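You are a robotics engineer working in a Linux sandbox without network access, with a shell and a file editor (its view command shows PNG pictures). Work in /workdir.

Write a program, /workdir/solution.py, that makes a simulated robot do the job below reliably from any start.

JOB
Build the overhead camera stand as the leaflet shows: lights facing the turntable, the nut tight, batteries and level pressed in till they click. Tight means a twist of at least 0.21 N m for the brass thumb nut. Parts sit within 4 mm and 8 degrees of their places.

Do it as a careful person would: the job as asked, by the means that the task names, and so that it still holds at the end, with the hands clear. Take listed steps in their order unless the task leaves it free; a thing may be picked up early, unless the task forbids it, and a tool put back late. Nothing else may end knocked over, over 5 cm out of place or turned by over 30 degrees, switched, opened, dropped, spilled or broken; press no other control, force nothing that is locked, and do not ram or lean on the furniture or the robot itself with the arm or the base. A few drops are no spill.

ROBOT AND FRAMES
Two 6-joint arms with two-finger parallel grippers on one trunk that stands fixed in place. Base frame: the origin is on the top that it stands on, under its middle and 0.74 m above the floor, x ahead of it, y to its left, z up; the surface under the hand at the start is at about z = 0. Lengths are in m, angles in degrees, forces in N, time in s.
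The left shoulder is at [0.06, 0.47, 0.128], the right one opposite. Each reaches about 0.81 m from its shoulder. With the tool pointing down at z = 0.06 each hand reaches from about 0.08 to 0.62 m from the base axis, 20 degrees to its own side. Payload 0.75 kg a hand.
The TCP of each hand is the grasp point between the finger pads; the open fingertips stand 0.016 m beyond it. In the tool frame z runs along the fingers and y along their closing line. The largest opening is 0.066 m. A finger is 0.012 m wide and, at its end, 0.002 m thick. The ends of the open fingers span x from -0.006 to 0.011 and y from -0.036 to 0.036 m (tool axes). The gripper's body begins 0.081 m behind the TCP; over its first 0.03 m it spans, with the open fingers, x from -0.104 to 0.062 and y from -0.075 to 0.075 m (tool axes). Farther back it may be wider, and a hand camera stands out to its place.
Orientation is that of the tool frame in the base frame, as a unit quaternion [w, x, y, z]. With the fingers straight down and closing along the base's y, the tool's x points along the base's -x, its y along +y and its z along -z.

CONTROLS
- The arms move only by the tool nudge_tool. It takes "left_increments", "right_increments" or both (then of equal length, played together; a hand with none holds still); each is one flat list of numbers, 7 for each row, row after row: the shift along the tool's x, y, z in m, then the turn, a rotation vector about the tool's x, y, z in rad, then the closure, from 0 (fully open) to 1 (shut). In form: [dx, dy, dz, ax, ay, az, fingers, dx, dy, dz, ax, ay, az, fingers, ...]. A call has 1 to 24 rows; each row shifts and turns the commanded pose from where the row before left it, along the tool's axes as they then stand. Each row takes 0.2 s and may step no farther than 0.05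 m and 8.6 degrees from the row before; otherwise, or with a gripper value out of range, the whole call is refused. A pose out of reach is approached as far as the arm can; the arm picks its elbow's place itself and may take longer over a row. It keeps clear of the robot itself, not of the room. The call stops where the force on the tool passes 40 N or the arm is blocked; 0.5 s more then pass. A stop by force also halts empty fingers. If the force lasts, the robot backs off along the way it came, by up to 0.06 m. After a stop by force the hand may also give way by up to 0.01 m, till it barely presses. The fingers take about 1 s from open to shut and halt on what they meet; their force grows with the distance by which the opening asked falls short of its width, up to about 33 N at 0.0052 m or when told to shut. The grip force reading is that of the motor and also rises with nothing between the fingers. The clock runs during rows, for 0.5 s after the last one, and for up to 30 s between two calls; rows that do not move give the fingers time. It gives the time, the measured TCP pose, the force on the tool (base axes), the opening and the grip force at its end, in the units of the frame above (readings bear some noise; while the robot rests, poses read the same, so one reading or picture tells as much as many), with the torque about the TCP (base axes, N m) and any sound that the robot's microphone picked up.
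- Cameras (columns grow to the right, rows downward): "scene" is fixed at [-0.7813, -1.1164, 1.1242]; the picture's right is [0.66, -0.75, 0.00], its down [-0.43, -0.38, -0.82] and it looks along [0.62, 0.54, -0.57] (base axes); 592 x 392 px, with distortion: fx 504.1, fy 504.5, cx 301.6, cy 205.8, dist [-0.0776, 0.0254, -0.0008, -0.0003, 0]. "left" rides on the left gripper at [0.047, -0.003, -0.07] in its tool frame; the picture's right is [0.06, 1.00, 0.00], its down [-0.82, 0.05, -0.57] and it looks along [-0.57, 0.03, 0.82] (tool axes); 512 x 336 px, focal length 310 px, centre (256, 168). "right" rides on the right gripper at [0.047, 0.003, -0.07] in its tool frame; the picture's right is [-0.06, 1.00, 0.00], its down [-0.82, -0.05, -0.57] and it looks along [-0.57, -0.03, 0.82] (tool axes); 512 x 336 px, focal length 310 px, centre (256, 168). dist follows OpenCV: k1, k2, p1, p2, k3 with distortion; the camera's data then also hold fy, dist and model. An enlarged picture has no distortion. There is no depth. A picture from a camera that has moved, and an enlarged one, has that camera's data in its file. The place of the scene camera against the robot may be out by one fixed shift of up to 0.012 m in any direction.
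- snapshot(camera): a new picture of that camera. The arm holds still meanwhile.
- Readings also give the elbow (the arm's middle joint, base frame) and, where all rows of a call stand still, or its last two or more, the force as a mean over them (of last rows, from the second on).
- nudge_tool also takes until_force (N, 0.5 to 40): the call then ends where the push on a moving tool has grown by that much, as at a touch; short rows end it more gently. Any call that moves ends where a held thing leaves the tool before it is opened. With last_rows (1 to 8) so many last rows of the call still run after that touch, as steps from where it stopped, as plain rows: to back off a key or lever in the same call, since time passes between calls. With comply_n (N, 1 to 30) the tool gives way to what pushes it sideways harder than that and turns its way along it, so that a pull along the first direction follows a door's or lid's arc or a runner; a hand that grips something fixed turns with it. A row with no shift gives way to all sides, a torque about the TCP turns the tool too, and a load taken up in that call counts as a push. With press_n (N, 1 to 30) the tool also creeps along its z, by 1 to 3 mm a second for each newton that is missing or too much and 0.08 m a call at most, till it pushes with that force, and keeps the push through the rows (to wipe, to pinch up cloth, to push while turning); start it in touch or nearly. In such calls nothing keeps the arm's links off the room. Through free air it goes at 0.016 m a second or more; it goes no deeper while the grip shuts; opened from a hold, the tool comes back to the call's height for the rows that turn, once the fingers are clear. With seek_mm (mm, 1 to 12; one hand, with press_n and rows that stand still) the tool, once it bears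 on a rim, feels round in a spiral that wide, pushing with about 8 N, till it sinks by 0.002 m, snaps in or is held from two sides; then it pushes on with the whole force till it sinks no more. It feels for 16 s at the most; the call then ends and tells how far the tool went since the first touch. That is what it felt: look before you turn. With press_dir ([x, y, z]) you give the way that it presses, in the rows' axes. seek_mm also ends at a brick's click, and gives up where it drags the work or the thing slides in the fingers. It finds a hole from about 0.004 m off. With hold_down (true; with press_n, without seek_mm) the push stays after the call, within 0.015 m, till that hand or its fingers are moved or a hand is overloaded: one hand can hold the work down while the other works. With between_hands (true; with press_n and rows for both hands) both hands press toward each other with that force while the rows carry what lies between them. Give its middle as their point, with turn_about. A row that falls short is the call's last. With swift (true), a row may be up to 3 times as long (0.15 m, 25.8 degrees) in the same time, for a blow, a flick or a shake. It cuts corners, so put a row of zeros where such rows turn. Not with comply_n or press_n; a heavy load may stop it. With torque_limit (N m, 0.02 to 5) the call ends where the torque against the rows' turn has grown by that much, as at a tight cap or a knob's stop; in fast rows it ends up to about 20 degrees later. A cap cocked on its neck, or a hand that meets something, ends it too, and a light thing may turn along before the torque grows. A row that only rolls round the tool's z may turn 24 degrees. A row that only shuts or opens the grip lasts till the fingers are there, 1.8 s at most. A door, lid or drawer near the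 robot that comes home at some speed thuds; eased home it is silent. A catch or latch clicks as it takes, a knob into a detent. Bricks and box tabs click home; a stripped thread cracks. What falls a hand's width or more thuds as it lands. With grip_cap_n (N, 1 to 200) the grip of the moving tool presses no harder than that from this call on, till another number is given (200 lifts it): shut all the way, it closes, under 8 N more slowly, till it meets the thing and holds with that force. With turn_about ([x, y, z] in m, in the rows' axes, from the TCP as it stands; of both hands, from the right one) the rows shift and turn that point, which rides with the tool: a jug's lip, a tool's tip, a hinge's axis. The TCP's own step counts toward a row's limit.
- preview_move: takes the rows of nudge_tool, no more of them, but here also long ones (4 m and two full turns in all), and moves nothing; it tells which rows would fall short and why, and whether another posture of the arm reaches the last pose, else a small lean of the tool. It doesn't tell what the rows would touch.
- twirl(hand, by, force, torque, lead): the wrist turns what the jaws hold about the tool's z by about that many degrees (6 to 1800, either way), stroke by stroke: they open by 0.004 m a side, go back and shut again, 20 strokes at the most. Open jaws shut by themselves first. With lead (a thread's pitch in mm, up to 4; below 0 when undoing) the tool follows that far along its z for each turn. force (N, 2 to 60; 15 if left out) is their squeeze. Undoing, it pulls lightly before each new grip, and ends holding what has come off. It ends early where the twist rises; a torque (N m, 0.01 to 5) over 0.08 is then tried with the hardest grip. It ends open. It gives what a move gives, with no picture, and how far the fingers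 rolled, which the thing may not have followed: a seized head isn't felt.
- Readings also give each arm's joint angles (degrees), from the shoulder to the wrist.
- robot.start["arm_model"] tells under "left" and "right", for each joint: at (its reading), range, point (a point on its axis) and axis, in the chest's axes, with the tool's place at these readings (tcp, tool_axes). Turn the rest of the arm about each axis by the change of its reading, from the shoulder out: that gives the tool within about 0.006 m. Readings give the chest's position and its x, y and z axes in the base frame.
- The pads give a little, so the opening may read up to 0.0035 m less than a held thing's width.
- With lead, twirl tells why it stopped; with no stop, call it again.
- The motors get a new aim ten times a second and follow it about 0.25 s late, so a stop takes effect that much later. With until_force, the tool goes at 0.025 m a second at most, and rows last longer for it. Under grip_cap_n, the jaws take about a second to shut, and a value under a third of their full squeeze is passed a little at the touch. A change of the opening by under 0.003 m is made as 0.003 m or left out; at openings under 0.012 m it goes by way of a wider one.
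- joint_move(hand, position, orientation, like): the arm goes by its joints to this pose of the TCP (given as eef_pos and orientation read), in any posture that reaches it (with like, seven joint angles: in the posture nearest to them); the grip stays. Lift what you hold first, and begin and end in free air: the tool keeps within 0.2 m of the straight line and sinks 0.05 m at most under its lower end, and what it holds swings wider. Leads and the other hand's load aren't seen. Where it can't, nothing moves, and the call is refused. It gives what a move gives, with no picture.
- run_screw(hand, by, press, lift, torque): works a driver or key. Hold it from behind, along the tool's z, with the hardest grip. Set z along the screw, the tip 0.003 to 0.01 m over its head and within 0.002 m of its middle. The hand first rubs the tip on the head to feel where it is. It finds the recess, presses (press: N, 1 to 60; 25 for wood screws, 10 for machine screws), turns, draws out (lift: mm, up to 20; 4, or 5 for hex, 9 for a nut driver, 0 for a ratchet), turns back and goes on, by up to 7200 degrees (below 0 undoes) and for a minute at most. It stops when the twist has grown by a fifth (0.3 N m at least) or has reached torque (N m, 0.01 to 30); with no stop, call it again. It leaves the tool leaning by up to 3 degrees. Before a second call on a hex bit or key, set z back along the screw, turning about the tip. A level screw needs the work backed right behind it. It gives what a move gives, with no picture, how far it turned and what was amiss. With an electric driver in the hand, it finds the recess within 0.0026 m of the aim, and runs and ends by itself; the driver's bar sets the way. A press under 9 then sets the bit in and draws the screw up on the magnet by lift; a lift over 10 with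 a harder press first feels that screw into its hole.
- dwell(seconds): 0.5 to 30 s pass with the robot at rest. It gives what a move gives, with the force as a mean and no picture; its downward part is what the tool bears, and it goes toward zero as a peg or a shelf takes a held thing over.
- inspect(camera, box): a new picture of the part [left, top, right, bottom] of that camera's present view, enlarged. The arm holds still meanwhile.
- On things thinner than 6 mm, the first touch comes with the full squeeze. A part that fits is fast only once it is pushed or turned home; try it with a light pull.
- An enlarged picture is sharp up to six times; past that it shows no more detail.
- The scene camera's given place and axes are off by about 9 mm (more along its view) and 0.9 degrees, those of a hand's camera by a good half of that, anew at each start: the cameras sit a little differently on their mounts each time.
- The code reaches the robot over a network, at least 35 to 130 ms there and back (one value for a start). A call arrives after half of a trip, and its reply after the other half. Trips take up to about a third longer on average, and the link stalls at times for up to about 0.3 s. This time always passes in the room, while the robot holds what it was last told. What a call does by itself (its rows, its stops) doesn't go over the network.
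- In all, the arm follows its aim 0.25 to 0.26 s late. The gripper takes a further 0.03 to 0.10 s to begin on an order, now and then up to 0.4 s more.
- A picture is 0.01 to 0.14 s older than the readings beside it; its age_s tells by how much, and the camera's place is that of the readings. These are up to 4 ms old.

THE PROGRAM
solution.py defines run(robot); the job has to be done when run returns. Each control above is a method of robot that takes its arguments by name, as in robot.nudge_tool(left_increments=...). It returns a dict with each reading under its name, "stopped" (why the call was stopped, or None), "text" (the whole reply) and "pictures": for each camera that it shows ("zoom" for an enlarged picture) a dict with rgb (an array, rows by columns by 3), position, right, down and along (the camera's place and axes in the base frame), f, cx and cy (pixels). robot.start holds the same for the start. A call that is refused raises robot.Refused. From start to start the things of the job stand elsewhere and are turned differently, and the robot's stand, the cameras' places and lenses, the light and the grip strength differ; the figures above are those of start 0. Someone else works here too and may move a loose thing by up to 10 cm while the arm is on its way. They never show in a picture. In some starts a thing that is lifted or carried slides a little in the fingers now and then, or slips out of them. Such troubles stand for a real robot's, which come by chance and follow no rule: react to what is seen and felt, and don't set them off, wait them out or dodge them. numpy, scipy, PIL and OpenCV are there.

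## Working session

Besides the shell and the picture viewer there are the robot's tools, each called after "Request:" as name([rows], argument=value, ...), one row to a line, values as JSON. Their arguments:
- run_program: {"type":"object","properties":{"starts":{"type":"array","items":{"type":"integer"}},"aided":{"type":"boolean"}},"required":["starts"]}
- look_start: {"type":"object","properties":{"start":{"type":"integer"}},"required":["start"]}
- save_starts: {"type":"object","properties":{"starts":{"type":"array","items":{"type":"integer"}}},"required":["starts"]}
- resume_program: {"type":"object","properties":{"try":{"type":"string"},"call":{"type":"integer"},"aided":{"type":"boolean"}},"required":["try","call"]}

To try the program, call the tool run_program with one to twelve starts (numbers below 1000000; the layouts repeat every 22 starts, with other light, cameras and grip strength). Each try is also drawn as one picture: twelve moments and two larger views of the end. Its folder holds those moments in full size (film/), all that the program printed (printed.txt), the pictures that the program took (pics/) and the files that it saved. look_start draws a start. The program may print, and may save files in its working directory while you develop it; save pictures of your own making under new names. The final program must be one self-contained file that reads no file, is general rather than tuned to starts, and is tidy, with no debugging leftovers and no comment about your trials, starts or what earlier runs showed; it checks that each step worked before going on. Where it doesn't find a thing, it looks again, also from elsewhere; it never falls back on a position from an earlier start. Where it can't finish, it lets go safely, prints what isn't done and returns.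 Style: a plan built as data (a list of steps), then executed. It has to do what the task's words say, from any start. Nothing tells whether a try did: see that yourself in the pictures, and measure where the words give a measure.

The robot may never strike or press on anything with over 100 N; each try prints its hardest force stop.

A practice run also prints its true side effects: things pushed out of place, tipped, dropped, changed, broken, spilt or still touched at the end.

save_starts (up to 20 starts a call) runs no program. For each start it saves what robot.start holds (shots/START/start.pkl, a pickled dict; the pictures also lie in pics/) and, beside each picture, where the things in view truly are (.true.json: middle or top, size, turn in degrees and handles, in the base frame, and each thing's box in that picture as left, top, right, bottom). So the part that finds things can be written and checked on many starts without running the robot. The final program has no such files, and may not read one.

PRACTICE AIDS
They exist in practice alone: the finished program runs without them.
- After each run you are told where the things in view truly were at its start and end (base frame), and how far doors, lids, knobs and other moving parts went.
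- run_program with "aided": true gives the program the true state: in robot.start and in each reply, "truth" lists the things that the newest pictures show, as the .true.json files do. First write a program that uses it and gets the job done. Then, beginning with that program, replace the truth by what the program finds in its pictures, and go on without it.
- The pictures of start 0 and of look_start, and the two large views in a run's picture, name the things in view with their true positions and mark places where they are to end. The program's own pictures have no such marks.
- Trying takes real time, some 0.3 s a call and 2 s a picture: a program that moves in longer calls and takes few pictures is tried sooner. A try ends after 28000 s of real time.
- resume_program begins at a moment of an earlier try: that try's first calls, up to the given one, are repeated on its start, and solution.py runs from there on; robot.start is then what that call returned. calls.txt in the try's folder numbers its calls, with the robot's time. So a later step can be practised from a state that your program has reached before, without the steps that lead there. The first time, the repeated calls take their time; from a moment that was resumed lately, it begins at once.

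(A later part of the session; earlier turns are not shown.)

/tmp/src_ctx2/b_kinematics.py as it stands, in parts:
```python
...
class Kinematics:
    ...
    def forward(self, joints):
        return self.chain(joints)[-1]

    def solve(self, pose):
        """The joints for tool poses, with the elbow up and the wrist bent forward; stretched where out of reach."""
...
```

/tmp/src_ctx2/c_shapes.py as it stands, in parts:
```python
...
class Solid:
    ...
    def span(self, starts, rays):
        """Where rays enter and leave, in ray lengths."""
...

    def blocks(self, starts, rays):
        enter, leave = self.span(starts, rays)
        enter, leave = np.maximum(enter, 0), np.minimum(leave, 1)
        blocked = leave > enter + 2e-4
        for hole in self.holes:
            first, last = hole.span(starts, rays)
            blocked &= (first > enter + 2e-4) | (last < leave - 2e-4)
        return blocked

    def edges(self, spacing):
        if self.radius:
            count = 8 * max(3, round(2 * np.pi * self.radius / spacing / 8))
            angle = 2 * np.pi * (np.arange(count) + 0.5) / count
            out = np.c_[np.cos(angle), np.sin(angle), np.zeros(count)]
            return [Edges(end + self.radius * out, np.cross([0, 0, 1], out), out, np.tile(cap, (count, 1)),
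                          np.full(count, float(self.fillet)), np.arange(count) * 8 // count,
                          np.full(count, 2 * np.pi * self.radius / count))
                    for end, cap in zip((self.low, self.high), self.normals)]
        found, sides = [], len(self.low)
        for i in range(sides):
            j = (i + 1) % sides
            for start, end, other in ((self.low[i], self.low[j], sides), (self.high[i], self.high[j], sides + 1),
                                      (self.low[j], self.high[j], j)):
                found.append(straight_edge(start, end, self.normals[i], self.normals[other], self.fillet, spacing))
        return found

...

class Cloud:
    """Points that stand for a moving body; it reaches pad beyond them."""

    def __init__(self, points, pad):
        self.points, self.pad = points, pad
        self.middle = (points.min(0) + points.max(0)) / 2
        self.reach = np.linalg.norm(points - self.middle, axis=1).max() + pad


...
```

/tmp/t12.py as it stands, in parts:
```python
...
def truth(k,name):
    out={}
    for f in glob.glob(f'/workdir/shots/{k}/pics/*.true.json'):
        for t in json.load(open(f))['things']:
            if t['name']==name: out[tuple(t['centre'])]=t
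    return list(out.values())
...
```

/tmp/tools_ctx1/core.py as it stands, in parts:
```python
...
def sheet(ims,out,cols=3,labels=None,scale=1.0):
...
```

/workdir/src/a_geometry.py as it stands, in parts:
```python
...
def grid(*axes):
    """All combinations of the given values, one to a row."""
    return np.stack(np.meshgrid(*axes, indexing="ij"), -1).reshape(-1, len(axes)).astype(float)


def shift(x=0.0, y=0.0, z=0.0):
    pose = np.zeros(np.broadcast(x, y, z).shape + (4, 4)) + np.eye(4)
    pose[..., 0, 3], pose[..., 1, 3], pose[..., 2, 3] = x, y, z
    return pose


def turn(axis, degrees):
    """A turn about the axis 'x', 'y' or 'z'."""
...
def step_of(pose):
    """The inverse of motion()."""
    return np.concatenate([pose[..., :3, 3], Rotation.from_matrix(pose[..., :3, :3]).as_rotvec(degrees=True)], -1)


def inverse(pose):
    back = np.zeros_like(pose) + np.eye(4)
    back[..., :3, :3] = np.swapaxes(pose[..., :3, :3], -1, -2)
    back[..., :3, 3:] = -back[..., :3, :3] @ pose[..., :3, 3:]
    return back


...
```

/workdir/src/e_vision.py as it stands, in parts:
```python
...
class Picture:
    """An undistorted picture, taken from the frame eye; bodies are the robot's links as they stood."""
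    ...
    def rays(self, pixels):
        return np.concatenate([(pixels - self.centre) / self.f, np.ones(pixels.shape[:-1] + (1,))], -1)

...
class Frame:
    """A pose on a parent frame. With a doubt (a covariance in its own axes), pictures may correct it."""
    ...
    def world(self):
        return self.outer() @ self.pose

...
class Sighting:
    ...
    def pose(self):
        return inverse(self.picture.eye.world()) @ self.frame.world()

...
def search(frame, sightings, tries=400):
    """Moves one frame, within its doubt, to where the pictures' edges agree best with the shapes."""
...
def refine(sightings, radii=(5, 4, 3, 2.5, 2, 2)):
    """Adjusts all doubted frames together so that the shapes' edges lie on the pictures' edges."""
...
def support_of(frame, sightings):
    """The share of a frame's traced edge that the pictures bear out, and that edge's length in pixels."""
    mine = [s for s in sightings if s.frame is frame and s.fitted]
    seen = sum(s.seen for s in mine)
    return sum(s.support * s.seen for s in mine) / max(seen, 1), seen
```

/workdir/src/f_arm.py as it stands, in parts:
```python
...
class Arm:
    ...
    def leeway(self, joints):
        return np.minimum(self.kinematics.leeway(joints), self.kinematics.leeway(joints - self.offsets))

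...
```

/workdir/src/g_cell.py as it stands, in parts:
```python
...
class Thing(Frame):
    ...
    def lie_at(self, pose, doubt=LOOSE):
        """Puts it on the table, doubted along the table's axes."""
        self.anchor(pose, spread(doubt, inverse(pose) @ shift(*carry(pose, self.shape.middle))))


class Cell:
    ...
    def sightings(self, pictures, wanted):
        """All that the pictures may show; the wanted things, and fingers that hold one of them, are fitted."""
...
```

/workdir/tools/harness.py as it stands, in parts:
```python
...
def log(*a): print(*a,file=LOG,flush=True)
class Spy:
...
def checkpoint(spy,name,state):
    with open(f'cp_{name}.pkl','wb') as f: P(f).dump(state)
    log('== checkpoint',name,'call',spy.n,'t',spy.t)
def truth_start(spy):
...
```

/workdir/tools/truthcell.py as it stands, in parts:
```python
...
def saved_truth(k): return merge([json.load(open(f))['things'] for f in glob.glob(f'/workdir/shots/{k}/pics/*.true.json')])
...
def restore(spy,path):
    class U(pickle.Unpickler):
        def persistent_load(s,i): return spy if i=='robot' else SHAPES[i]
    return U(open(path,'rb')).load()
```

View /workdir/runs/025_start6/film.png

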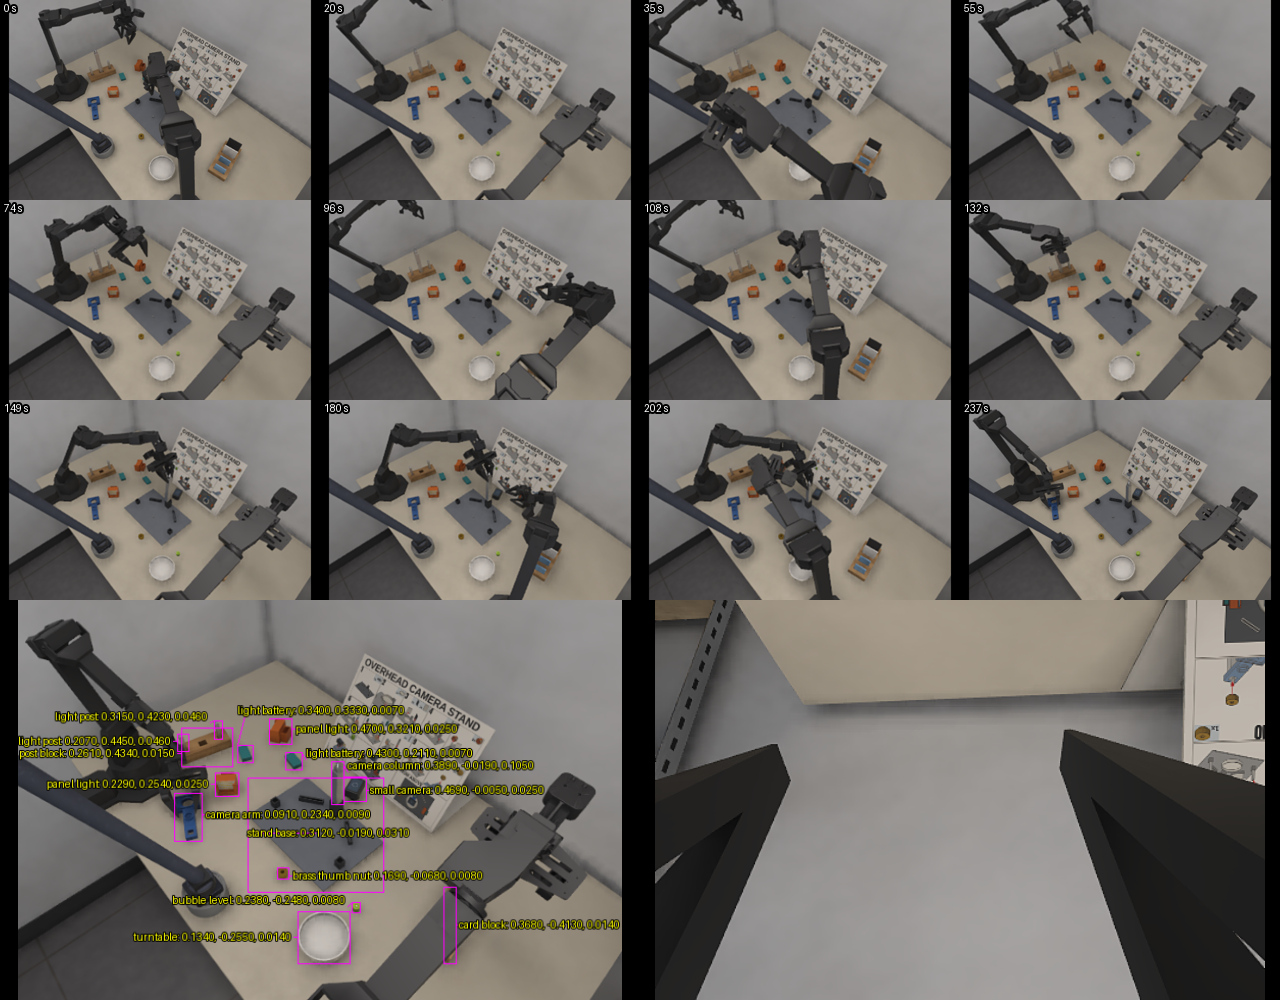

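```bash
cd /workdir
cat > /tmp/s2.py <<'E'
import sys; sys.path.insert(0,'/workdir/tools')
from truthcell import *
SV,T,cal,B,start=pickle.load(open('/workdir/runs/025_start6/survey.pkl','rb'))
sheet([s[2] for s in SV if s[1][5]>150],'sv.png',5,[f'{s[0]} {s[1][0]:.0f}' for s in SV if s[1][5]>150],0.72)
print(start.keys(), [ (t['name'],t['centre'],t.get('size'),t['yaw'],t['tilt']) for t in T if 'leaf' in t['name']])
for k in range(20):
    T=saved_truth(k); print(k,[(t['centre'],t.get('size'),t['yaw'],t['tilt']) for t in T if 'leaf' in t['name']],len(T))
E
OMP_NUM_THREADS=1 python /tmp/s2.py
```

```text
dict_keys(['stopped', 'text', 't', 'left_eef_pos', 'left_orientation', 'left_wrist_force', 'left_torque', 'left_finger_gap', 'left_gripper_force', 'left_joint angles', 'left_elbow', 'right_eef_pos', 'right_orientation', 'right_wrist_force', 'right_torque', 'right_finger_gap', 'right_gripper_force', 'right_joint angles', 'right_elbow', 'chest position', 'chest axes', 'truth', 'pictures', 'arm_model']) []
0 [] 16
1 [] 16
2 [] 16
3 [] 16
4 [] 16
5 [] 16
6 [] 16
7 [] 16
8 [] 16
9 [] 16
10 [] 16
11 [] 16
12 [] 16
13 [] 16
14 [] 16
15 [] 16
16 [] 16
17 [] 16
18 [] 16
19 [] 16
```

View /workdir/pics/sv.png

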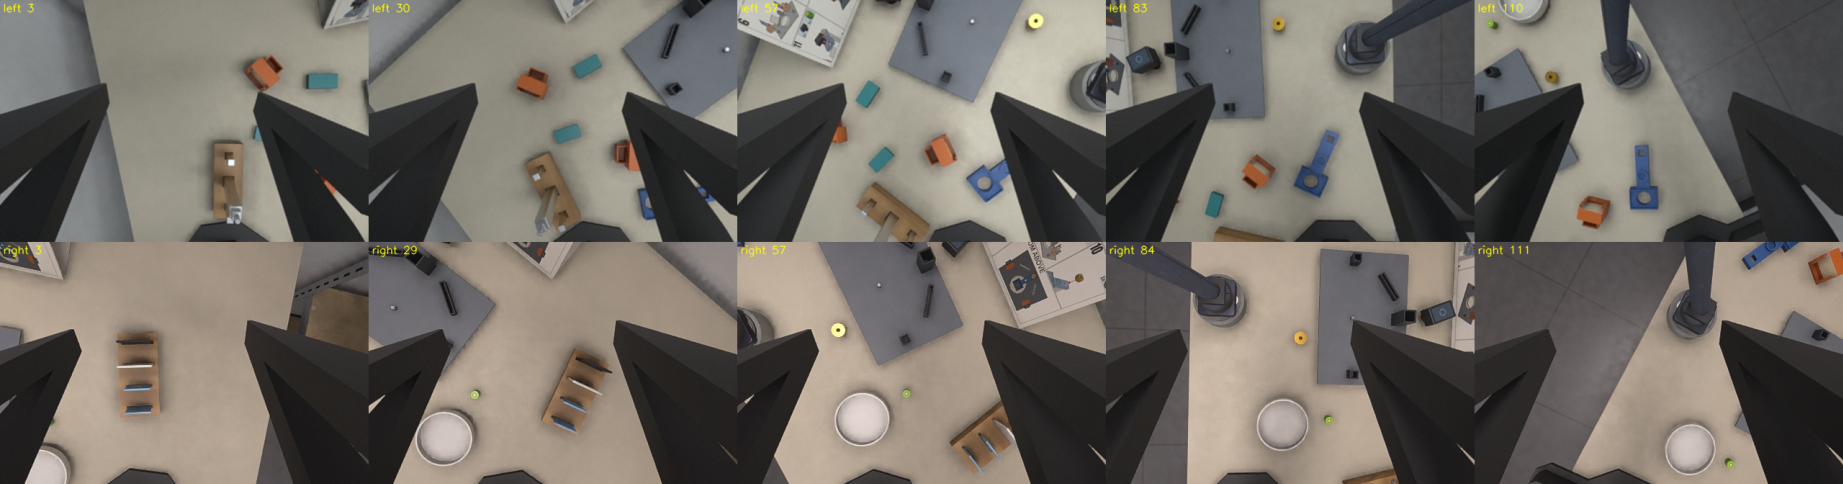

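```bash
cd /workdir; cat > solution.py <<'E'
import sys; sys.path.insert(0,'/workdir/tools')
from harness import *
import traceback
def run(robot):
    spy=Spy(robot); SH=[]
    _shoot=core.Cell.shoot
    def shoot(self,arm,*a):
        p=_shoot(self,arm,*a); SH.append((arm.hand,arm.motors,p.rgb,p.f,p.centre,arm.peer.motors)); return p
    core.Cell.shoot=shoot
    try:
        cell=truth_start(spy)
        pickle.dump(SH,open('all.pkl','wb')); checkpoint(spy,'cal',(cell,{'base':cell.base}))
        if abs(cell.base.pose[0,3]-312)<3 and abs(cell.base.pose[1,3]+19)<3:
            rng=np.random.default_rng(0); arm=cell.arms[0]; out=[]
            while len(out)<500:
                r,w=rng.uniform(110,300),rng.uniform(-120,60); c=arm.kinematics.shoulder[:2]+r*np.array([np.cos(w*DEG),np.sin(w*DEG)])
                if len(out)>=350: r,w=rng.uniform(60,220),rng.uniform(-90,130); c=r*np.array([np.cos(w*DEG),np.sin(w*DEG)])
                P=shift(*c,rng.uniform(20,90))@turn('z',rng.uniform(0,360))@DOWN@turn('y',rng.uniform(-40,40))
                J=arm.kinematics.solve(P)
                if arm.kinematics.leeway(J)<2: continue
                room=cell.room(arm,J[None],40,[(MAST,np.eye(4))],enough=80)[0]
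                if not -5<room<70: continue
                js=np.linspace(arm.kinematics.solve(arm.aim),J,13); ps=arm.kinematics.forward(js); ps[0]=arm.aim
                st=step_of(inverse(ps[:-1])@ps[1:])*np.repeat([.001,DEG],3)
                try: t=robot.preview_move(left_increments=np.c_[st,np.full(12,.4)].ravel().tolist())['text']
                except robot.Refused as e: t='REF '+str(e)
                out.append((J,t))
            pickle.dump(out,open('prev.pkl','wb'))
    except Exception: log(traceback.format_exc())
E
```

```text
(no output)
```

Request:
run_program(starts=[0,1,2,3,4,5,6,7,8,9], aided=true)

```text
start 0: the program ran to its end; ended at 124 s after 69 calls; force stops 0; side effects: none; picture: runs/026_start0/film.png
truly, at the start (base frame, m): stand base middle [0.309, -0.063, 0.031], turned -88.0 degrees; turntable middle [0.075, -0.29, 0.014], turned 117.0 degrees; camera column middle [0.255, 0.37, 0.1], turned -93.0 degrees; camera arm middle [0.369, 0.149, 0.009], turned 93.0 degrees; small camera middle [0.487, -0.317, 0.025], turned 124.0 degrees; light post middle [0.2, 0.373, 0.046], turned -93.0 degrees; panel light middle [0.41, 0.428, 0.025], turned -120.0 degrees; daylight diffuser middle [0.278, -0.425, 0.038], turned -66.0 degrees; light post middle [0.309, 0.367, 0.046], turned -93.0 degrees; panel light middle [0.316, 0.243, 0.025], turned -170.0 degrees; daylight diffuser middle [0.318, -0.407, 0.038], turned -66.0 degrees; white bounce card middle [0.358, -0.388, 0.049], turned -66.0 degrees; black bounce card middle [0.398, -0.37, 0.049], turned -66.0 degrees; brass thumb nut middle [0.461, 0.026, 0.008], turned 109.0 degrees; light battery middle [0.041, 0.144, 0.007], turned 117.0 degrees;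 post block middle [0.255, 0.37, 0.015], turned -3.0 degrees
truly, at the end (base frame, m): stand base middle [0.309, -0.063, 0.031], turned -88.0 degrees; turntable middle [0.075, -0.29, 0.014], turned 117.0 degrees; camera column middle [0.255, 0.37, 0.1], turned -93.0 degrees; camera arm middle [0.369, 0.149, 0.009], turned 93.0 degrees; small camera middle [0.487, -0.317, 0.025], turned 124.0 degrees; light post middle [0.2, 0.373, 0.046], turned -93.0 degrees; panel light middle [0.41, 0.428, 0.025], turned -120.0 degrees; daylight diffuser middle [0.278, -0.425, 0.038], turned -66.0 degrees; light post middle [0.309, 0.367, 0.046], turned -93.0 degrees; panel light middle [0.316, 0.243, 0.025], turned -170.0 degrees; daylight diffuser middle [0.318, -0.407, 0.038], turned -66.0 degrees; white bounce card middle [0.358, -0.388, 0.049], turned -66.0 degrees; black bounce card middle [0.398, -0.37, 0.049], turned -66.0 degrees; brass thumb nut middle [0.461, 0.026, 0.008], turned 109.0 degrees; bubble level middle [0.391, -0.266, 0.008], turned -7.0 degrees; light battery middle [0.041, 0.144, 0.007], turned 117.0 degrees

start 1: the program ran to its end; ended at 138 s after 73 calls; force stops 0; side effects: none; picture: runs/026_start1/film.png
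truly, at the start (base frame, m): stand base middle [0.249, -0.118, 0.031], turned -158.0 degrees; turntable middle [0.4, -0.369, 0.014], turned 47.0 degrees; camera column middle [0.352, 0.288, 0.1], turned -88.0 degrees; camera arm middle [0.131, 0.128, 0.009], turned 157.0 degrees; small camera middle [0.474, -0.198, 0.025], turned -92.0 degrees; light post middle [0.297, 0.287, 0.046], turned -88.0 degrees; panel light middle [0.183, 0.306, 0.025], turned -79.0 degrees; daylight diffuser middle [0.29, -0.54, 0.038], turned -87.0 degrees; light post middle [0.407, 0.29, 0.046], turned -88.0 degrees; panel light middle [0.385, 0.157, 0.025], turned -109.0 degrees; daylight diffuser middle [0.334, -0.538, 0.038], turned -87.0 degrees; white bounce card middle [0.378, -0.536, 0.049], turned -87.0 degrees; black bounce card middle [0.422, -0.533, 0.049], turned -87.0 degrees; brass thumb nut middle [0.464, -0.106, 0.008], turned 79.0 degrees; bubble level middle [0.295, -0.38, 0.008], turned -109.0 degrees; light battery middle [0.254, 0.189, 0.007], turned 164.0 degrees
truly, at the end (base frame, m): stand base middle [0.249, -0.118, 0.031], turned -158.0 degrees; turntable middle [0.4, -0.369, 0.014], turned 47.0 degrees; camera column middle [0.352, 0.288, 0.1], turned -88.0 degrees; camera arm middle [0.131, 0.128, 0.009], turned 157.0 degrees; small camera middle [0.474, -0.198, 0.025], turned -92.0 degrees; light post middle [0.297, 0.287, 0.046], turned -88.0 degrees; panel light middle [0.183, 0.306, 0.025], turned -79.0 degrees; daylight diffuser middle [0.29, -0.54, 0.038], turned -87.0 degrees; light post middle [0.407, 0.29, 0.046], turned -88.0 degrees; panel light middle [0.385, 0.157, 0.025], turned -109.0 degrees; daylight diffuser middle [0.334, -0.538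, 0.038], turned -87.0 degrees; white bounce card middle [0.378, -0.536, 0.049], turned -87.0 degrees; black bounce card middle [0.422, -0.533, 0.049], turned -87.0 degrees; bubble level middle [0.295, -0.38, 0.008], turned -109.0 degrees; light battery middle [0.254, 0.189, 0.007], turned 164.0 degrees; light battery middle [0.284, 0.418, 0.007], turned -77.0 degrees

start 2: the program ran to its end; ended at 133 s after 71 calls; force stops 0; side effects: none; picture: runs/026_start2/film.png
truly, at the start (base frame, m): stand base middle [0.272, -0.015, 0.031], turned -92.0 degrees; turntable middle [0.276, -0.27, 0.014], turned 178.0 degrees; camera column middle [0.361, 0.435, 0.1], turned -95.0 degrees; camera arm middle [0.298, 0.195, 0.009], turned -90.0 degrees; small camera middle [0.422, -0.426, 0.025], turned 78.0 degrees; light post middle [0.307, 0.44, 0.046], turned -95.0 degrees; panel light middle [0.29, 0.322, 0.025], turned 179.0 degrees; daylight diffuser middle [0.224, -0.391, 0.038], turned -87.0 degrees; light post middle [0.416, 0.43, 0.046], turned -95.0 degrees; panel light middle [0.147, 0.246, 0.025], turned -56.0 degrees; daylight diffuser middle [0.268, -0.388, 0.038], turned -87.0 degrees; white bounce card middle [0.312, -0.386, 0.049], turned -87.0 degrees; black bounce card middle [0.355, -0.384, 0.049], turned -87.0 degrees; brass thumb nut middle [0.266, -0.497, 0.008], turned -137.0 degrees; bubble level middle [0.37, -0.255, 0.008], turned -17.0 degrees; light battery middle [0.39, 0.306, 0.007], turned 79.0 degrees
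truly, at the end (base frame, m): stand base middle [0.272, -0.015, 0.031], turned -92.0 degrees; turntable middle [0.276, -0.27, 0.014], turned 178.0 degrees; camera column middle [0.361, 0.435, 0.1], turned -95.0 degrees; camera arm middle [0.298, 0.195, 0.009], turned -90.0 degrees; small camera middle [0.422, -0.426, 0.025], turned 78.0 degrees; light post middle [0.307, 0.44, 0.046], turned -95.0 degrees; panel light middle [0.29, 0.322, 0.025], turned 179.0 degrees; daylight diffuser middle [0.224, -0.391, 0.038], turned -87.0 degrees; light post middle [0.416, 0.43, 0.046], turned -95.0 degrees; panel light middle [0.147, 0.246, 0.025], turned -56.0 degrees; daylight diffuser middle [0.268, -0.388, 0.038], turned -87.0 degrees; white bounce card middle [0.312, -0.386, 0.049], turned -87.0 degrees; black bounce card middle [0.355, -0.384, 0.049], turned -87.0 degrees; brass thumb nut middle [0.266, -0.497, 0.008], turned -137.0 degrees; bubble level middle [0.37, -0.255, 0.008], turned -17.0 degrees; light battery middle [0.39, 0.306, 0.007], turned 79.0 degrees

start 3: the program ran to its end; ended at 145 s after 72 calls; force stops 0; side effects: none; picture: runs/026_start3/film.png
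truly, at the start (base frame, m): stand base middle [0.258, -0.057, 0.031], turned 19.0 degrees; turntable middle [0.179, -0.339, 0.014], turned -14.0 degrees; camera column middle [0.278, 0.339, 0.1], turned -95.0 degrees; camera arm middle [0.338, 0.17, 0.009], turned -86.0 degrees; small camera middle [0.311, -0.509, 0.025], turned 61.0 degrees; light post middle [0.223, 0.344, 0.046], turned -95.0 degrees; panel light middle [0.354, 0.427, 0.025], turned -85.0 degrees; daylight diffuser middle [0.308, -0.404, 0.038], turned -92.0 degrees; light post middle [0.332, 0.334, 0.046], turned -95.0 degrees; panel light middle [0.573, 0.234, 0.025], turned 0.0 degrees; daylight diffuser middle [0.352, -0.406, 0.038], turned -92.0 degrees; white bounce card middle [0.396, -0.407, 0.049], turned -92.0 degrees; black bounce card middle [0.439, -0.409, 0.049], turned -92.0 degrees; brass thumb nut middle [0.349, -0.288, 0.008], turned 166.0 degrees; bubble level middle [0.533, -0.307, 0.008], turned 126.0 degrees; light battery middle [0.473, 0.142, 0.007], turned -178.0 degrees
truly, at the end (base frame, m): stand base middle [0.258, -0.057, 0.031], turned 19.0 degrees; turntable middle [0.179, -0.339, 0.014], turned -14.0 degrees; camera column middle [0.278, 0.339, 0.1], turned -95.0 degrees; camera arm middle [0.338, 0.17, 0.009], turned -86.0 degrees; small camera middle [0.311, -0.509, 0.025], turned 61.0 degrees; light post middle [0.223, 0.344, 0.046], turned -95.0 degrees; panel light middle [0.354, 0.427, 0.025], turned -85.0 degrees; daylight diffuser middle [0.308, -0.404, 0.038], turned -92.0 degrees; light post middle [0.332, 0.334, 0.046], turned -95.0 degrees; panel light middle [0.573, 0.234, 0.025], turned 0.0 degrees; daylight diffuser middle [0.352, -0.406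, 0.038], turned -92.0 degrees; white bounce card middle [0.396, -0.407, 0.049], turned -92.0 degrees; black bounce card middle [0.439, -0.409, 0.049], turned -92.0 degrees; brass thumb nut middle [0.349, -0.288, 0.008], turned 166.0 degrees; bubble level middle [0.533, -0.307, 0.008], turned 126.0 degrees; light battery middle [0.473, 0.142, 0.007], turned -178.0 degrees

start 4: the program ran to its end; ended at 133 s after 71 calls; force stops 0; side effects: none; picture: runs/026_start4/film.png
truly, at the start (base frame, m): stand base middle [0.318, 0.18, 0.031], turned -90.0 degrees; turntable middle [0.196, -0.046, 0.014], turned -177.0 degrees; camera column middle [0.225, 0.619, 0.1], turned -91.0 degrees; camera arm middle [0.306, 0.412, 0.009], turned -99.0 degrees; small camera middle [0.477, 0.078, 0.025], turned -170.0 degrees; light post middle [0.17, 0.62, 0.046], turned -91.0 degrees; panel light middle [0.403, 0.601, 0.025], turned -22.0 degrees; daylight diffuser middle [0.265, -0.231, 0.038], turned -79.0 degrees; light post middle [0.28, 0.618, 0.046], turned -91.0 degrees; panel light middle [0.417, 0.505, 0.025], turned 166.0 degrees; daylight diffuser middle [0.309, -0.223, 0.038], turned -79.0 degrees; white bounce card middle [0.352, -0.214, 0.049], turned -79.0 degrees; black bounce card middle [0.395, -0.206, 0.049], turned -79.0 degrees; brass thumb nut middle [0.537, -0.078, 0.008], turned -84.0 degrees; bubble level middle [0.5, -0.199, 0.008], turned -41.0 degrees; light battery middle [0.211, 0.514, 0.007], turned -177.0 degrees
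truly, at the end (base frame, m): stand base middle [0.318, 0.18, 0.031], turned -90.0 degrees; turntable middle [0.196, -0.046, 0.014], turned -177.0 degrees; camera column middle [0.225, 0.619, 0.1], turned -91.0 degrees; camera arm middle [0.306, 0.412, 0.009], turned -99.0 degrees; small camera middle [0.477, 0.078, 0.025], turned -170.0 degrees; light post middle [0.17, 0.62, 0.046], turned -91.0 degrees; panel light middle [0.403, 0.601, 0.025], turned -22.0 degrees; daylight diffuser middle [0.265, -0.231, 0.038], turned -79.0 degrees; light post middle [0.28, 0.618, 0.046], turned -91.0 degrees; panel light middle [0.417, 0.505, 0.025], turned 166.0 degrees; daylight diffuser middle [0.309, -0.223, 0.038], turned -79.0 degrees; white bounce card middle [0.352, -0.214, 0.049], turned -79.0 degrees; black bounce card middle [0.395, -0.206, 0.049], turned -79.0 degrees; brass thumb nut middle [0.537, -0.078, 0.008], turned -84.0 degrees; bubble level middle [0.5, -0.199, 0.008], turned -41.0 degrees; light battery middle [0.211, 0.514, 0.007], turned -177.0 degrees

start 5: the program ran to its end; ended at 132 s after 72 calls; force stops 0; side effects: none; picture: runs/026_start5/film.png
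truly, at the start (base frame, m): stand base middle [0.333, 0.038, 0.031], turned 87.0 degrees; turntable middle [0.216, -0.233, 0.014], turned -100.0 degrees; camera column middle [0.397, 0.475, 0.1], turned -79.0 degrees; camera arm middle [-0.01, 0.159, 0.009], turned 154.0 degrees; small camera middle [0.102, -0.213, 0.025], turned -70.0 degrees; light post middle [0.343, 0.465, 0.046], turned -79.0 degrees; panel light middle [0.156, -0.038, 0.025], turned -127.0 degrees; light post middle [0.451, 0.485, 0.046], turned -79.0 degrees; panel light middle [0.473, 0.373, 0.025], turned -130.0 degrees; daylight diffuser middle [0.298, -0.373, 0.038], turned -102.0 degrees; white bounce card middle [0.341, -0.382, 0.049], turned -102.0 degrees; black bounce card middle [0.384, -0.391, 0.049], turned -102.0 degrees; brass thumb nut middle [0.376, -0.204, 0.008], turned 90.0 degrees; bubble level middle [0.503, -0.254, 0.008], turned -133.0 degrees; light battery middle [0.125, 0.074, 0.007], turned -41.0 degrees; light battery middle [0.164, 0.177, 0.007], turned 116.0 degrees
truly, at the end (base frame, m): stand base middle [0.333, 0.038, 0.031], turned 87.0 degrees; turntable middle [0.216, -0.233, 0.014], turned -100.0 degrees; camera column middle [0.397, 0.475, 0.1], turned -79.0 degrees; camera arm middle [-0.01, 0.159, 0.009], turned 154.0 degrees; small camera middle [0.102, -0.213, 0.025], turned -70.0 degrees; light post middle [0.343, 0.465, 0.046], turned -79.0 degrees; panel light middle [0.156, -0.038, 0.025], turned -127.0 degrees; light post middle [0.451, 0.485, 0.046], turned -79.0 degrees; panel light middle [0.473, 0.373, 0.025], turned -130.0 degrees; daylight diffuser middle [0.298, -0.373, 0.038], turned -102.0 degrees; brass thumb nut middle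 [0.376, -0.204, 0.008], turned 90.0 degrees; bubble level middle [0.503, -0.254, 0.008], turned -133.0 degrees; light battery middle [0.125, 0.074, 0.007], turned -41.0 degrees; light battery middle [0.164, 0.177, 0.007], turned 116.0 degrees; post block middle [0.397, 0.475, 0.015], turned 11.0 degrees; card block middle [0.32, -0.377, 0.014], turned -102.0 degrees

start 6: the program ran to its end; ended at 118 s after 68 calls; force stops 0; side effects: none; picture: runs/026_start6/film.png
truly, at the start (base frame, m): stand base middle [0.312, -0.019, 0.031], turned -90.0 degrees; turntable middle [0.134, -0.255, 0.014], turned 105.0 degrees; camera column middle [0.261, 0.434, 0.1], turned -101.0 degrees; camera arm middle [0.091, 0.234, 0.009], turned 154.0 degrees; small camera middle [0.469, -0.005, 0.025], turned -158.0 degrees; light post middle [0.207, 0.445, 0.046], turned -101.0 degrees; panel light middle [0.229, 0.254, 0.025], turned -39.0 degrees; daylight diffuser middle [0.303, -0.427, 0.038], turned -78.0 degrees; light post middle [0.315, 0.423, 0.046], turned -101.0 degrees; panel light middle [0.47, 0.321, 0.025], turned -150.0 degrees; daylight diffuser middle [0.346, -0.418, 0.038], turned -78.0 degrees; white bounce card middle [0.389, -0.409, 0.049], turned -78.0 degrees; black bounce card middle [0.433, -0.399, 0.049], turned -78.0 degrees; brass thumb nut middle [0.169, -0.068, 0.008], turned 126.0 degrees; light battery middle [0.43, 0.211, 0.007], turned -10.0 degrees; light battery middle [0.34, 0.333, 0.007], turned -20.0 degrees
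truly, at the end (base frame, m): stand base middle [0.312, -0.019, 0.031], turned -90.0 degrees; turntable middle [0.134, -0.255, 0.014], turned 105.0 degrees; camera column middle [0.261, 0.434, 0.1], turned -101.0 degrees; camera arm middle [0.091, 0.234, 0.009], turned 154.0 degrees; small camera middle [0.469, -0.005, 0.025], turned -158.0 degrees; light post middle [0.207, 0.445, 0.046], turned -101.0 degrees; panel light middle [0.229, 0.254, 0.025], turned -39.0 degrees; light post middle [0.315, 0.423, 0.046], turned -101.0 degrees; panel light middle [0.47, 0.321, 0.025], turned -150.0 degrees; brass thumb nut middle [0.169, -0.068, 0.008], turned 126.0 degrees; bubble level middle [0.238, -0.248, 0.008], turned -8.0 degrees; light battery middle [0.43, 0.211, 0.007], turned -10.0 degrees; light battery middle [0.34, 0.333, 0.007], turned -20.0 degrees; card block middle [0.368, -0.413, 0.014], turned -78.0 degrees; post block middle [0.261, 0.434, 0.015], turned -11.0 degrees

start 7: the program ran to its end; ended at 110 s after 68 calls; force stops 0; side effects: none; picture: runs/026_start7/film.png
truly, at the start (base frame, m): stand base middle [0.339, 0.047, 0.031], turned -77.0 degrees; turntable middle [0.271, -0.226, 0.014], turned -86.0 degrees; camera column middle [0.257, 0.477, 0.1], turned -93.0 degrees; camera arm middle [0.214, 0.299, 0.009], turned -89.0 degrees; small camera middle [0.408, -0.22, 0.025], turned -19.0 degrees; light post middle [0.202, 0.48, 0.046], turned -93.0 degrees; panel light middle [0.332, 0.587, 0.025], turned -94.0 degrees; daylight diffuser middle [0.21, -0.376, 0.038], turned -78.0 degrees; light post middle [0.312, 0.474, 0.046], turned -93.0 degrees; panel light middle [0.457, 0.298, 0.025], turned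 -109.0 degrees; daylight diffuser middle [0.253, -0.367, 0.038], turned -78.0 degrees; white bounce card middle [0.296, -0.358, 0.049], turned -78.0 degrees; black bounce card middle [0.339, -0.348, 0.049], turned -78.0 degrees; brass thumb nut middle [0.1, -0.272, 0.008], turned 157.0 degrees; bubble level middle [0.405, -0.301, 0.008], turned -1.0 degrees; light battery middle [0.516, 0.448, 0.007], turned -168.0 degrees
truly, at the end (base frame, m): stand base middle [0.339, 0.047, 0.031], turned -77.0 degrees; turntable middle [0.271, -0.226, 0.014], turned -86.0 degrees; camera column middle [0.257, 0.477, 0.1], turned -93.0 degrees; camera arm middle [0.214, 0.299, 0.009], turned -89.0 degrees; small camera middle [0.408, -0.22, 0.025], turned -19.0 degrees; light post middle [0.202, 0.48, 0.046], turned -93.0 degrees; panel light middle [0.332, 0.587, 0.025], turned -94.0 degrees; daylight diffuser middle [0.21, -0.376, 0.038], turned -78.0 degrees; light post middle [0.312, 0.474, 0.046], turned -93.0 degrees; panel light middle [0.457, 0.298, 0.025], turned -109.0 degrees; daylight diffuser middle [0.253, -0.367, 0.038], turned -78.0 degrees; white bounce card middle [0.296, -0.358, 0.049], turned -78.0 degrees; black bounce card middle [0.339, -0.348, 0.049], turned -78.0 degrees; brass thumb nut middle [0.1, -0.272, 0.008], turned 157.0 degrees; bubble level middle [0.405, -0.301, 0.008], turned -1.0 degrees; light battery middle [0.516, 0.448, 0.007], turned -168.0 degrees

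start 8: the program ran to its end; ended at 131 s after 70 calls; force stops 0; side effects: none; picture: runs/026_start8/film.png
truly, at the start (base frame, m): stand base middle [0.301, 0.082, 0.031], turned -90.0 degrees; turntable middle [0.184, -0.179, 0.014], turned -121.0 degrees; camera column middle [0.325, 0.53, 0.1], turned -80.0 degrees; camera arm middle [0.173, 0.291, 0.009], turned -90.0 degrees; small camera middle [0.451, -0.115, 0.025], turned -108.0 degrees; light post middle [0.271, 0.521, 0.046], turned -80.0 degrees; panel light middle [0.469, 0.254, 0.025], turned 177.0 degrees; daylight diffuser middle [0.332, -0.354, 0.038], turned -69.0 degrees; light post middle [0.38, 0.54, 0.046], turned -80.0 degrees; panel light middle [0.353, 0.392, 0.025], turned 145.0 degrees; daylight diffuser middle [0.374, -0.339, 0.038], turned -69.0 degrees; white bounce card middle [0.415, -0.323, 0.049], turned -69.0 degrees; black bounce card middle [0.456, -0.307, 0.049], turned -69.0 degrees; brass thumb nut middle [0.163, 0.184, 0.008], turned 129.0 degrees; bubble level middle [0.443, 0.016, 0.008], turned -21.0 degrees; light battery middle [0.51, 0.403, 0.007], turned -124.0 degrees
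truly, at the end (base frame, m): stand base middle [0.301, 0.082, 0.031], turned -90.0 degrees; turntable middle [0.184, -0.179, 0.014], turned -121.0 degrees; camera column middle [0.325, 0.53, 0.1], turned -80.0 degrees; camera arm middle [0.173, 0.291, 0.009], turned -90.0 degrees; small camera middle [0.451, -0.115, 0.025], turned -108.0 degrees; light post middle [0.271, 0.521, 0.046], turned -80.0 degrees; panel light middle [0.469, 0.254, 0.025], turned 177.0 degrees; daylight diffuser middle [0.332, -0.354, 0.038], turned -69.0 degrees; light post middle [0.38, 0.54, 0.046], turned -80.0 degrees; panel light middle [0.353, 0.392, 0.025], turned 145.0 degrees; daylight diffuser middle [0.374, -0.339, 0.038], turned -69.0 degrees; white bounce card middle [0.415, -0.323, 0.049], turned -69.0 degrees; black bounce card middle [0.456, -0.307, 0.049], turned -69.0 degrees; brass thumb nut middle [0.163, 0.184, 0.008], turned 129.0 degrees; bubble level middle [0.443, 0.016, 0.008], turned -21.0 degrees; light battery middle [0.51, 0.403, 0.007], turned -124.0 degrees

start 9: the program ran to its end; ended at 127 s after 69 calls; force stops 0; side effects: none; picture: runs/026_start9/film.png
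truly, at the start (base frame, m): stand base middle [0.303, -0.025, 0.031], turned -84.0 degrees; turntable middle [0.175, -0.295, 0.014], turned -73.0 degrees; camera column middle [0.337, 0.416, 0.1], turned -98.0 degrees; camera arm middle [0.339, 0.229, 0.009], turned -91.0 degrees; small camera middle [0.462, -0.143, 0.025], turned -82.0 degrees; light post middle [0.283, 0.424, 0.046], turned -98.0 degrees; panel light middle [0.537, 0.253, 0.025], turned -109.0 degrees; daylight diffuser middle [0.198, -0.434, 0.038], turned -91.0 degrees; light post middle [0.391, 0.408, 0.046], turned -98.0 degrees; panel light middle [0.508, 0.361, 0.025], turned 99.0 degrees; daylight diffuser middle [0.242, -0.434, 0.038], turned -91.0 degrees; white bounce card middle [0.286, -0.435, 0.049], turned -91.0 degrees; black bounce card middle [0.33, -0.435, 0.049], turned -91.0 degrees; brass thumb nut middle [0.121, -0.061, 0.008], turned -50.0 degrees; bubble level middle [0.415, -0.39, 0.008], turned -54.0 degrees; light battery middle [0.148, 0.315, 0.007], turned -71.0 degrees
truly, at the end (base frame, m): stand base middle [0.303, -0.025, 0.031], turned -84.0 degrees; turntable middle [0.175, -0.295, 0.014], turned -73.0 degrees; camera column middle [0.337, 0.416, 0.1], turned -98.0 degrees; camera arm middle [0.339, 0.229, 0.009], turned -91.0 degrees; small camera middle [0.462, -0.143, 0.025], turned -82.0 degrees; light post middle [0.283, 0.424, 0.046], turned -98.0 degrees; panel light middle [0.537, 0.253, 0.025], turned -109.0 degrees; daylight diffuser middle [0.198, -0.434, 0.038], turned -91.0 degrees; light post middle [0.391, 0.408, 0.046], turned -98.0 degrees; panel light middle [0.508, 0.361, 0.025], turned 99.0 degrees; daylight diffuser middle [0.242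, -0.434, 0.038], turned -91.0 degrees; white bounce card middle [0.286, -0.435, 0.049], turned -91.0 degrees; black bounce card middle [0.33, -0.435, 0.049], turned -91.0 degrees; brass thumb nut middle [0.121, -0.061, 0.008], turned -50.0 degrees; bubble level middle [0.415, -0.39, 0.008], turned -54.0 degrees; light battery middle [0.148, 0.315, 0.007], turned -71.0 degrees
```

```bash
cd /workdir; for k in 0 1 2 3 4 5 6 7 8 9; do echo "== $k $(grep -c . runs/026_start$k/log.txt) $(head -1 runs/026_start$k/log.txt | cut -c1-3) $(grep -A30 Traceback runs/026_start$k/log.txt | tail -1)"; grep "^cal" runs/026_start$k/log.txt; done; cat > /tmp/s3.py <<'E'
import sys; sys.path.insert(0,'/workdir/tools')
from truthcell import *
out=pickle.load(open('/workdir/runs/026_start6/prev.pkl','rb'))
for J,t in out[:8]: print(J.round(),t[:330].replace('\n','|'))
E
OMP_NUM_THREADS=1 python /tmp/s3.py
```

```text
== 0 3 19  
cal [array([ 1.08, -0.08, -0.32, -1.28,  1.39, -5.01]), array([ 0.49, -0.04, -0.2 , -1.98,  3.34,  0.23])] [  2.82 -10.16   1.82   0.     0.     0.2 ]
== 1 3 16  
cal [array([-0.6 , -0.26, -0.11,  1.6 , -0.24,  0.08]), array([-1.23, -0.03, -0.78,  3.55,  0.41,  0.68])] [-2.89 -0.05  0.32  0.    0.   -0.27]
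== 2 3 19  
cal [array([ 0.44,  0.27,  0.03, -1.75,  1.18,  1.68]), array([ 0.77,  0.35, -0.1 , -1.1 , -0.38,  0.58])] [-0.25 -2.85 -1.11  0.    0.    0.77]
== 3 3 17  
cal [array([ 0.93,  0.53, -0.16, -3.76, -2.07, -4.61]), array([-0.07,  0.24, -0.17,  0.8 , -2.91,  0.49])] [10.33 -1.02 -0.86  0.    0.    0.09]
== 4 3 16  
cal [array([ 0.15, -0.02, -0.13, -0.85,  1.92, -2.46]), array([ 1.16,  0.79, -0.36, -2.44,  0.08, -1.44])] [-0.36 -4.24 -0.19  0.    0.    0.73]
== 5 3 17  
cal [array([-0.21, -0.19,  0.13,  2.08, -1.2 , -5.68]), array([-0.99, -0.27,  0.  ,  0.72,  1.98,  0.09])] [-3.03 -0.31  0.03  0.    0.   -0.93]
== 6 3 19  
cal [array([ 0.22,  0.06,  0.2 , -1.27,  1.56, -1.89]), array([ 0.34,  0.06, -0.1 , -0.34,  0.99, -0.66])] [-0.65 -5.12 -0.69  0.    0.    0.28]
== 7 3 16  
cal [array([-1.06, -0.03,  0.13,  3.26, -0.39, -1.58]), array([-1.  , -0.24,  0.1 ,  1.4 ,  1.1 , -1.8 ])] [ 1.85 -0.4  -0.28  0.    0.   -0.38]
== 8 3 16  
cal [array([-1.2 ,  0.13,  0.18,  1.71,  1.28, -3.59]), array([-0.05,  0.07, -0.02,  0.77, -0.32,  2.16])] [-1.12 -1.5  -0.96  0.    0.    0.43]
== 9 3 16  
cal [array([ 0.27,  0.42, -0.65, -2.2 ,  2.32, -0.33]), array([ 0.82,  0.13, -0.73, -0.45, -0.26,  2.96])] [-3.62 -0.47  1.32  0.    0.    0.63]Traceback (most recent call last):
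  File "/tmp/s3.py", line 3, in <module>
    out=pickle.load(open('/workdir/runs/026_start6/prev.pkl','rb'))
                    ~~~~^^^^^^^^^^^^^^^^^^^^^^^^^^^^^^^^^^^^^^^^^^
FileNotFoundError: [Errno 2] No such file or directory: '/workdir/runs/026_start6/prev.pkl'
```

```bash
cd /workdir
python - <<'E'
p='/workdir/src/c_shapes.py'; s=open(p).read()
old=s[s.index("    def blocks(self, starts, rays):\n        enter, leave = self.span"):s.index("    def edges(self, spacing):")]
new='''    def meets(self, starts, rays):
        """The share of each ray after which it meets the solid; 1 where it doesn't."""
        enter, leave = self.span(starts, rays)
        enter, leave = np.maximum(enter, 0), np.minimum(leave, 1)
        for hole in self.holes:
            first, last = hole.span(starts, rays)
            enter = np.where(first < enter + 2e-4, np.maximum(enter, last), enter)
        return np.where(leave > enter + 2e-4, enter, 1)

'''
s=s.replace(old,new)
old=s[s.index("    def blocks(self, starts, rays):\n        blocked = np.zeros"):s.index("class Cloud:")]
new='''    def meets(self, starts, rays):
        met = np.ones(len(starts))
        share = np.clip(np.sum((self.middle - starts) * rays, 1) / np.sum(rays * rays, 1), 0, 1)
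        near = np.linalg.norm(starts + share[:, None] * rays - self.middle, axis=1) < self.reach
        if near.any():
            met[near] = np.min([s.meets(starts[near], rays[near]) for s in self.solids], 0)
        return met

    def blocks(self, starts, rays):
        return self.meets(starts, rays) < 1


'''
s=s.replace(old,new); open(p,'w').write(s)
E
cat > /tmp/c1.py <<'E'
import sys,time; sys.path.insert(0,'/workdir/tools')
from truthcell import *
def load(k,run='026'):
    cell,_=restore(None,f'/workdir/runs/{run}_start{k}/cp_cal.pkl'); SH=pickle.load(open(f'/workdir/runs/{run}_start{k}/all.pkl','rb')); pics=[]
    for hand,m,rgb,f,c,pm in SH:
        arm=cell.arms[hand=='right']; fr=Frame(arm.kinematics.forward(m+arm.offsets),HAND_DOUBT)
        p=Picture({'rgb':rgb,'f':f,'cx':c[0]+.5,'cy':c[1]+.5},Frame(arm.mount,parent=fr),[(FINGERS[s],Frame(shift(y=s*33),parent=fr)) for s in FINGERS]); p.hand=hand; p.motors=m; pics.append(p)
    return cell,pics
def render(p,items,step=2):
    px=grid(np.arange(0,p.size[1],step),np.arange(0,p.size[0],step))[:,::-1]+(step-1)/2; rays=p.rays(px)*2000; eye=p.eye.world()
    D=[]
    for sh,pose in items:
        b=inverse(pose)@eye; D.append(sh.meets(np.broadcast_to(b[:3,3],rays.shape),rays@b[:3,:3].T))
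    D=np.array(D); h=len(np.arange(0,p.size[1],step))
    return D.argmin(0).reshape(h,-1),2000*D.min(0).reshape(h,-1)
if __name__=='__main__':
  out={}
  for k in range(10):
    cell,pics=load(k); sv=[p for p in pics[:14]]; t=time.time()
    cell.fixtures=cell.fixtures[:2]
    for th in cell.things:
        if th.parent is None and th is not cell.base: th.lie_at(th.pose,(7,7,.3,.3,.3,2))
    S=cell.sightings(sv,cell.things)
    for th in cell.things:
        if th is not cell.base and th.parent is None:
            search(th,S)
    refine(S)
    print(k,'%.0fs'%(time.time()-t),' '.join('%s %.2f/%d'%(th.name.split()[-1],*support_of(th,S)) for th in cell.things))
    with open(f'/tmp/fit{k}.pkl','wb') as f: P(f).dump((cell,pics))
E
OMP_NUM_THREADS=1 python /tmp/c1.py
```

```text
0 9s base 0.87/3924 turntable 0.88/980 arm 0.84/1522 camera 0.92/972 light 0.86/932 light 0.84/683 nut 0.86/153 battery 0.97/231 battery 0.96/267 level 0.84/133 block 0.94/1188 post 0.87/240 column 0.86/547 post 0.84/204 rack 0.88/1907 diffuser 0.94/238 diffuser 0.90/245 card 0.93/433 card 0.88/390
1 8s base 0.86/3902 turntable 0.91/855 arm 0.86/2034 camera 0.91/601 light 0.89/1022 light 0.83/655 nut 0.83/294 level 0.73/124 battery 0.97/458 block 0.95/1170 post 0.85/192 column 0.85/345 post 0.82/89 rack 0.88/1205 diffuser 0.94/149 diffuser 0.81/192 card 0.94/245 card 0.85/158
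2 9s base 0.86/3944 turntable 0.93/857 arm 0.83/1644 camera 0.96/1101 light 0.84/809 light 0.85/908 nut 0.93/156 level 0.90/119 battery 0.95/335 battery 0.96/300 block 0.95/1600 post 0.80/164 column 0.81/748 post 0.82/243 rack 0.94/1744 diffuser 0.95/237 diffuser 0.96/225 card 0.94/303 card 0.91/331
3 9s base 0.87/4376 turntable 0.88/879 arm 0.85/1903 camera 0.80/484 light 0.79/655 light 0.81/417 nut 0.89/228 level 0.88/76 battery 0.90/388 battery 0.97/456 block 0.92/1233 post 0.82/125 column 0.80/349 post 0.80/170 rack 0.87/1788 diffuser 0.95/239 diffuser 0.96/211 card 0.89/494 card 0.90/313
4 8s base 0.86/3558 turntable 0.92/1104 arm 0.89/1557 camera 0.91/553 light 0.87/457 light 0.93/764 nut 0.83/149 level 0.86/129 battery 0.99/234 block 0.96/502 post 0.82/43 column 0.88/143 post 0.85/109 rack 0.89/1856 diffuser 0.95/226 diffuser 0.92/275 card 0.94/276 card 0.85/292
5 10s base 0.85/4217 turntable 0.88/974 arm 0.87/763 camera 0.86/865 light 0.86/940 light 0.84/707 nut 0.86/156 level 0.86/82 battery 0.97/634 battery 0.97/410 block 0.95/1236 post 0.85/166 column 0.81/573 post 0.72/186 rack 0.91/1856 diffuser 0.95/259 diffuser 0.96/242 card 0.94/378 card 0.86/434
6 9s base 0.89/3868 turntable 0.91/1107 arm 0.86/1318 camera 0.93/574 light 0.88/911 light 0.84/523 nut 0.90/333 battery 0.96/300 battery 0.98/318 level 0.90/212 block 0.94/1106 post 0.80/129 column 0.82/438 post 0.80/163 rack 0.93/1747 diffuser 0.96/220 diffuser 0.93/263 card 0.90/393 card 0.95/358
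7 8s base 0.90/3623 turntable 0.93/816 arm 0.90/1519 camera 0.96/641 light 0.89/479 light 0.84/450 nut 0.89/323 level 0.91/82 battery 0.95/264 block 0.94/881 post 0.84/35 column 0.88/250 post 0.84/113 rack 0.94/1756 diffuser 0.96/249 diffuser 0.96/241 card 0.97/344 card 0.92/346
8 9s base 0.87/4142 turntable 0.93/915 arm 0.86/1878 camera 0.90/977 light 0.87/539 light 0.92/812 nut 0.90/265 level 0.87/217 battery 0.98/353 block 0.98/1023 post 0.88/123 column 0.92/343 post 0.86/103 rack 0.87/1600 diffuser 0.95/269 diffuser 0.92/230 card 0.91/186 card 0.82/206
9 9s base 0.89/3976 turntable 0.91/959 arm 0.86/1575 camera 0.94/896 light 0.90/499 light 0.92/626 nut 0.92/321 level 0.90/170 battery 0.98/584 block 0.97/1417 post 0.88/181 column 0.84/591 post 0.89/231 rack 0.91/1509 diffuser 0.96/177 diffuser 0.94/190 card 0.95/283 card 0.85/309
```

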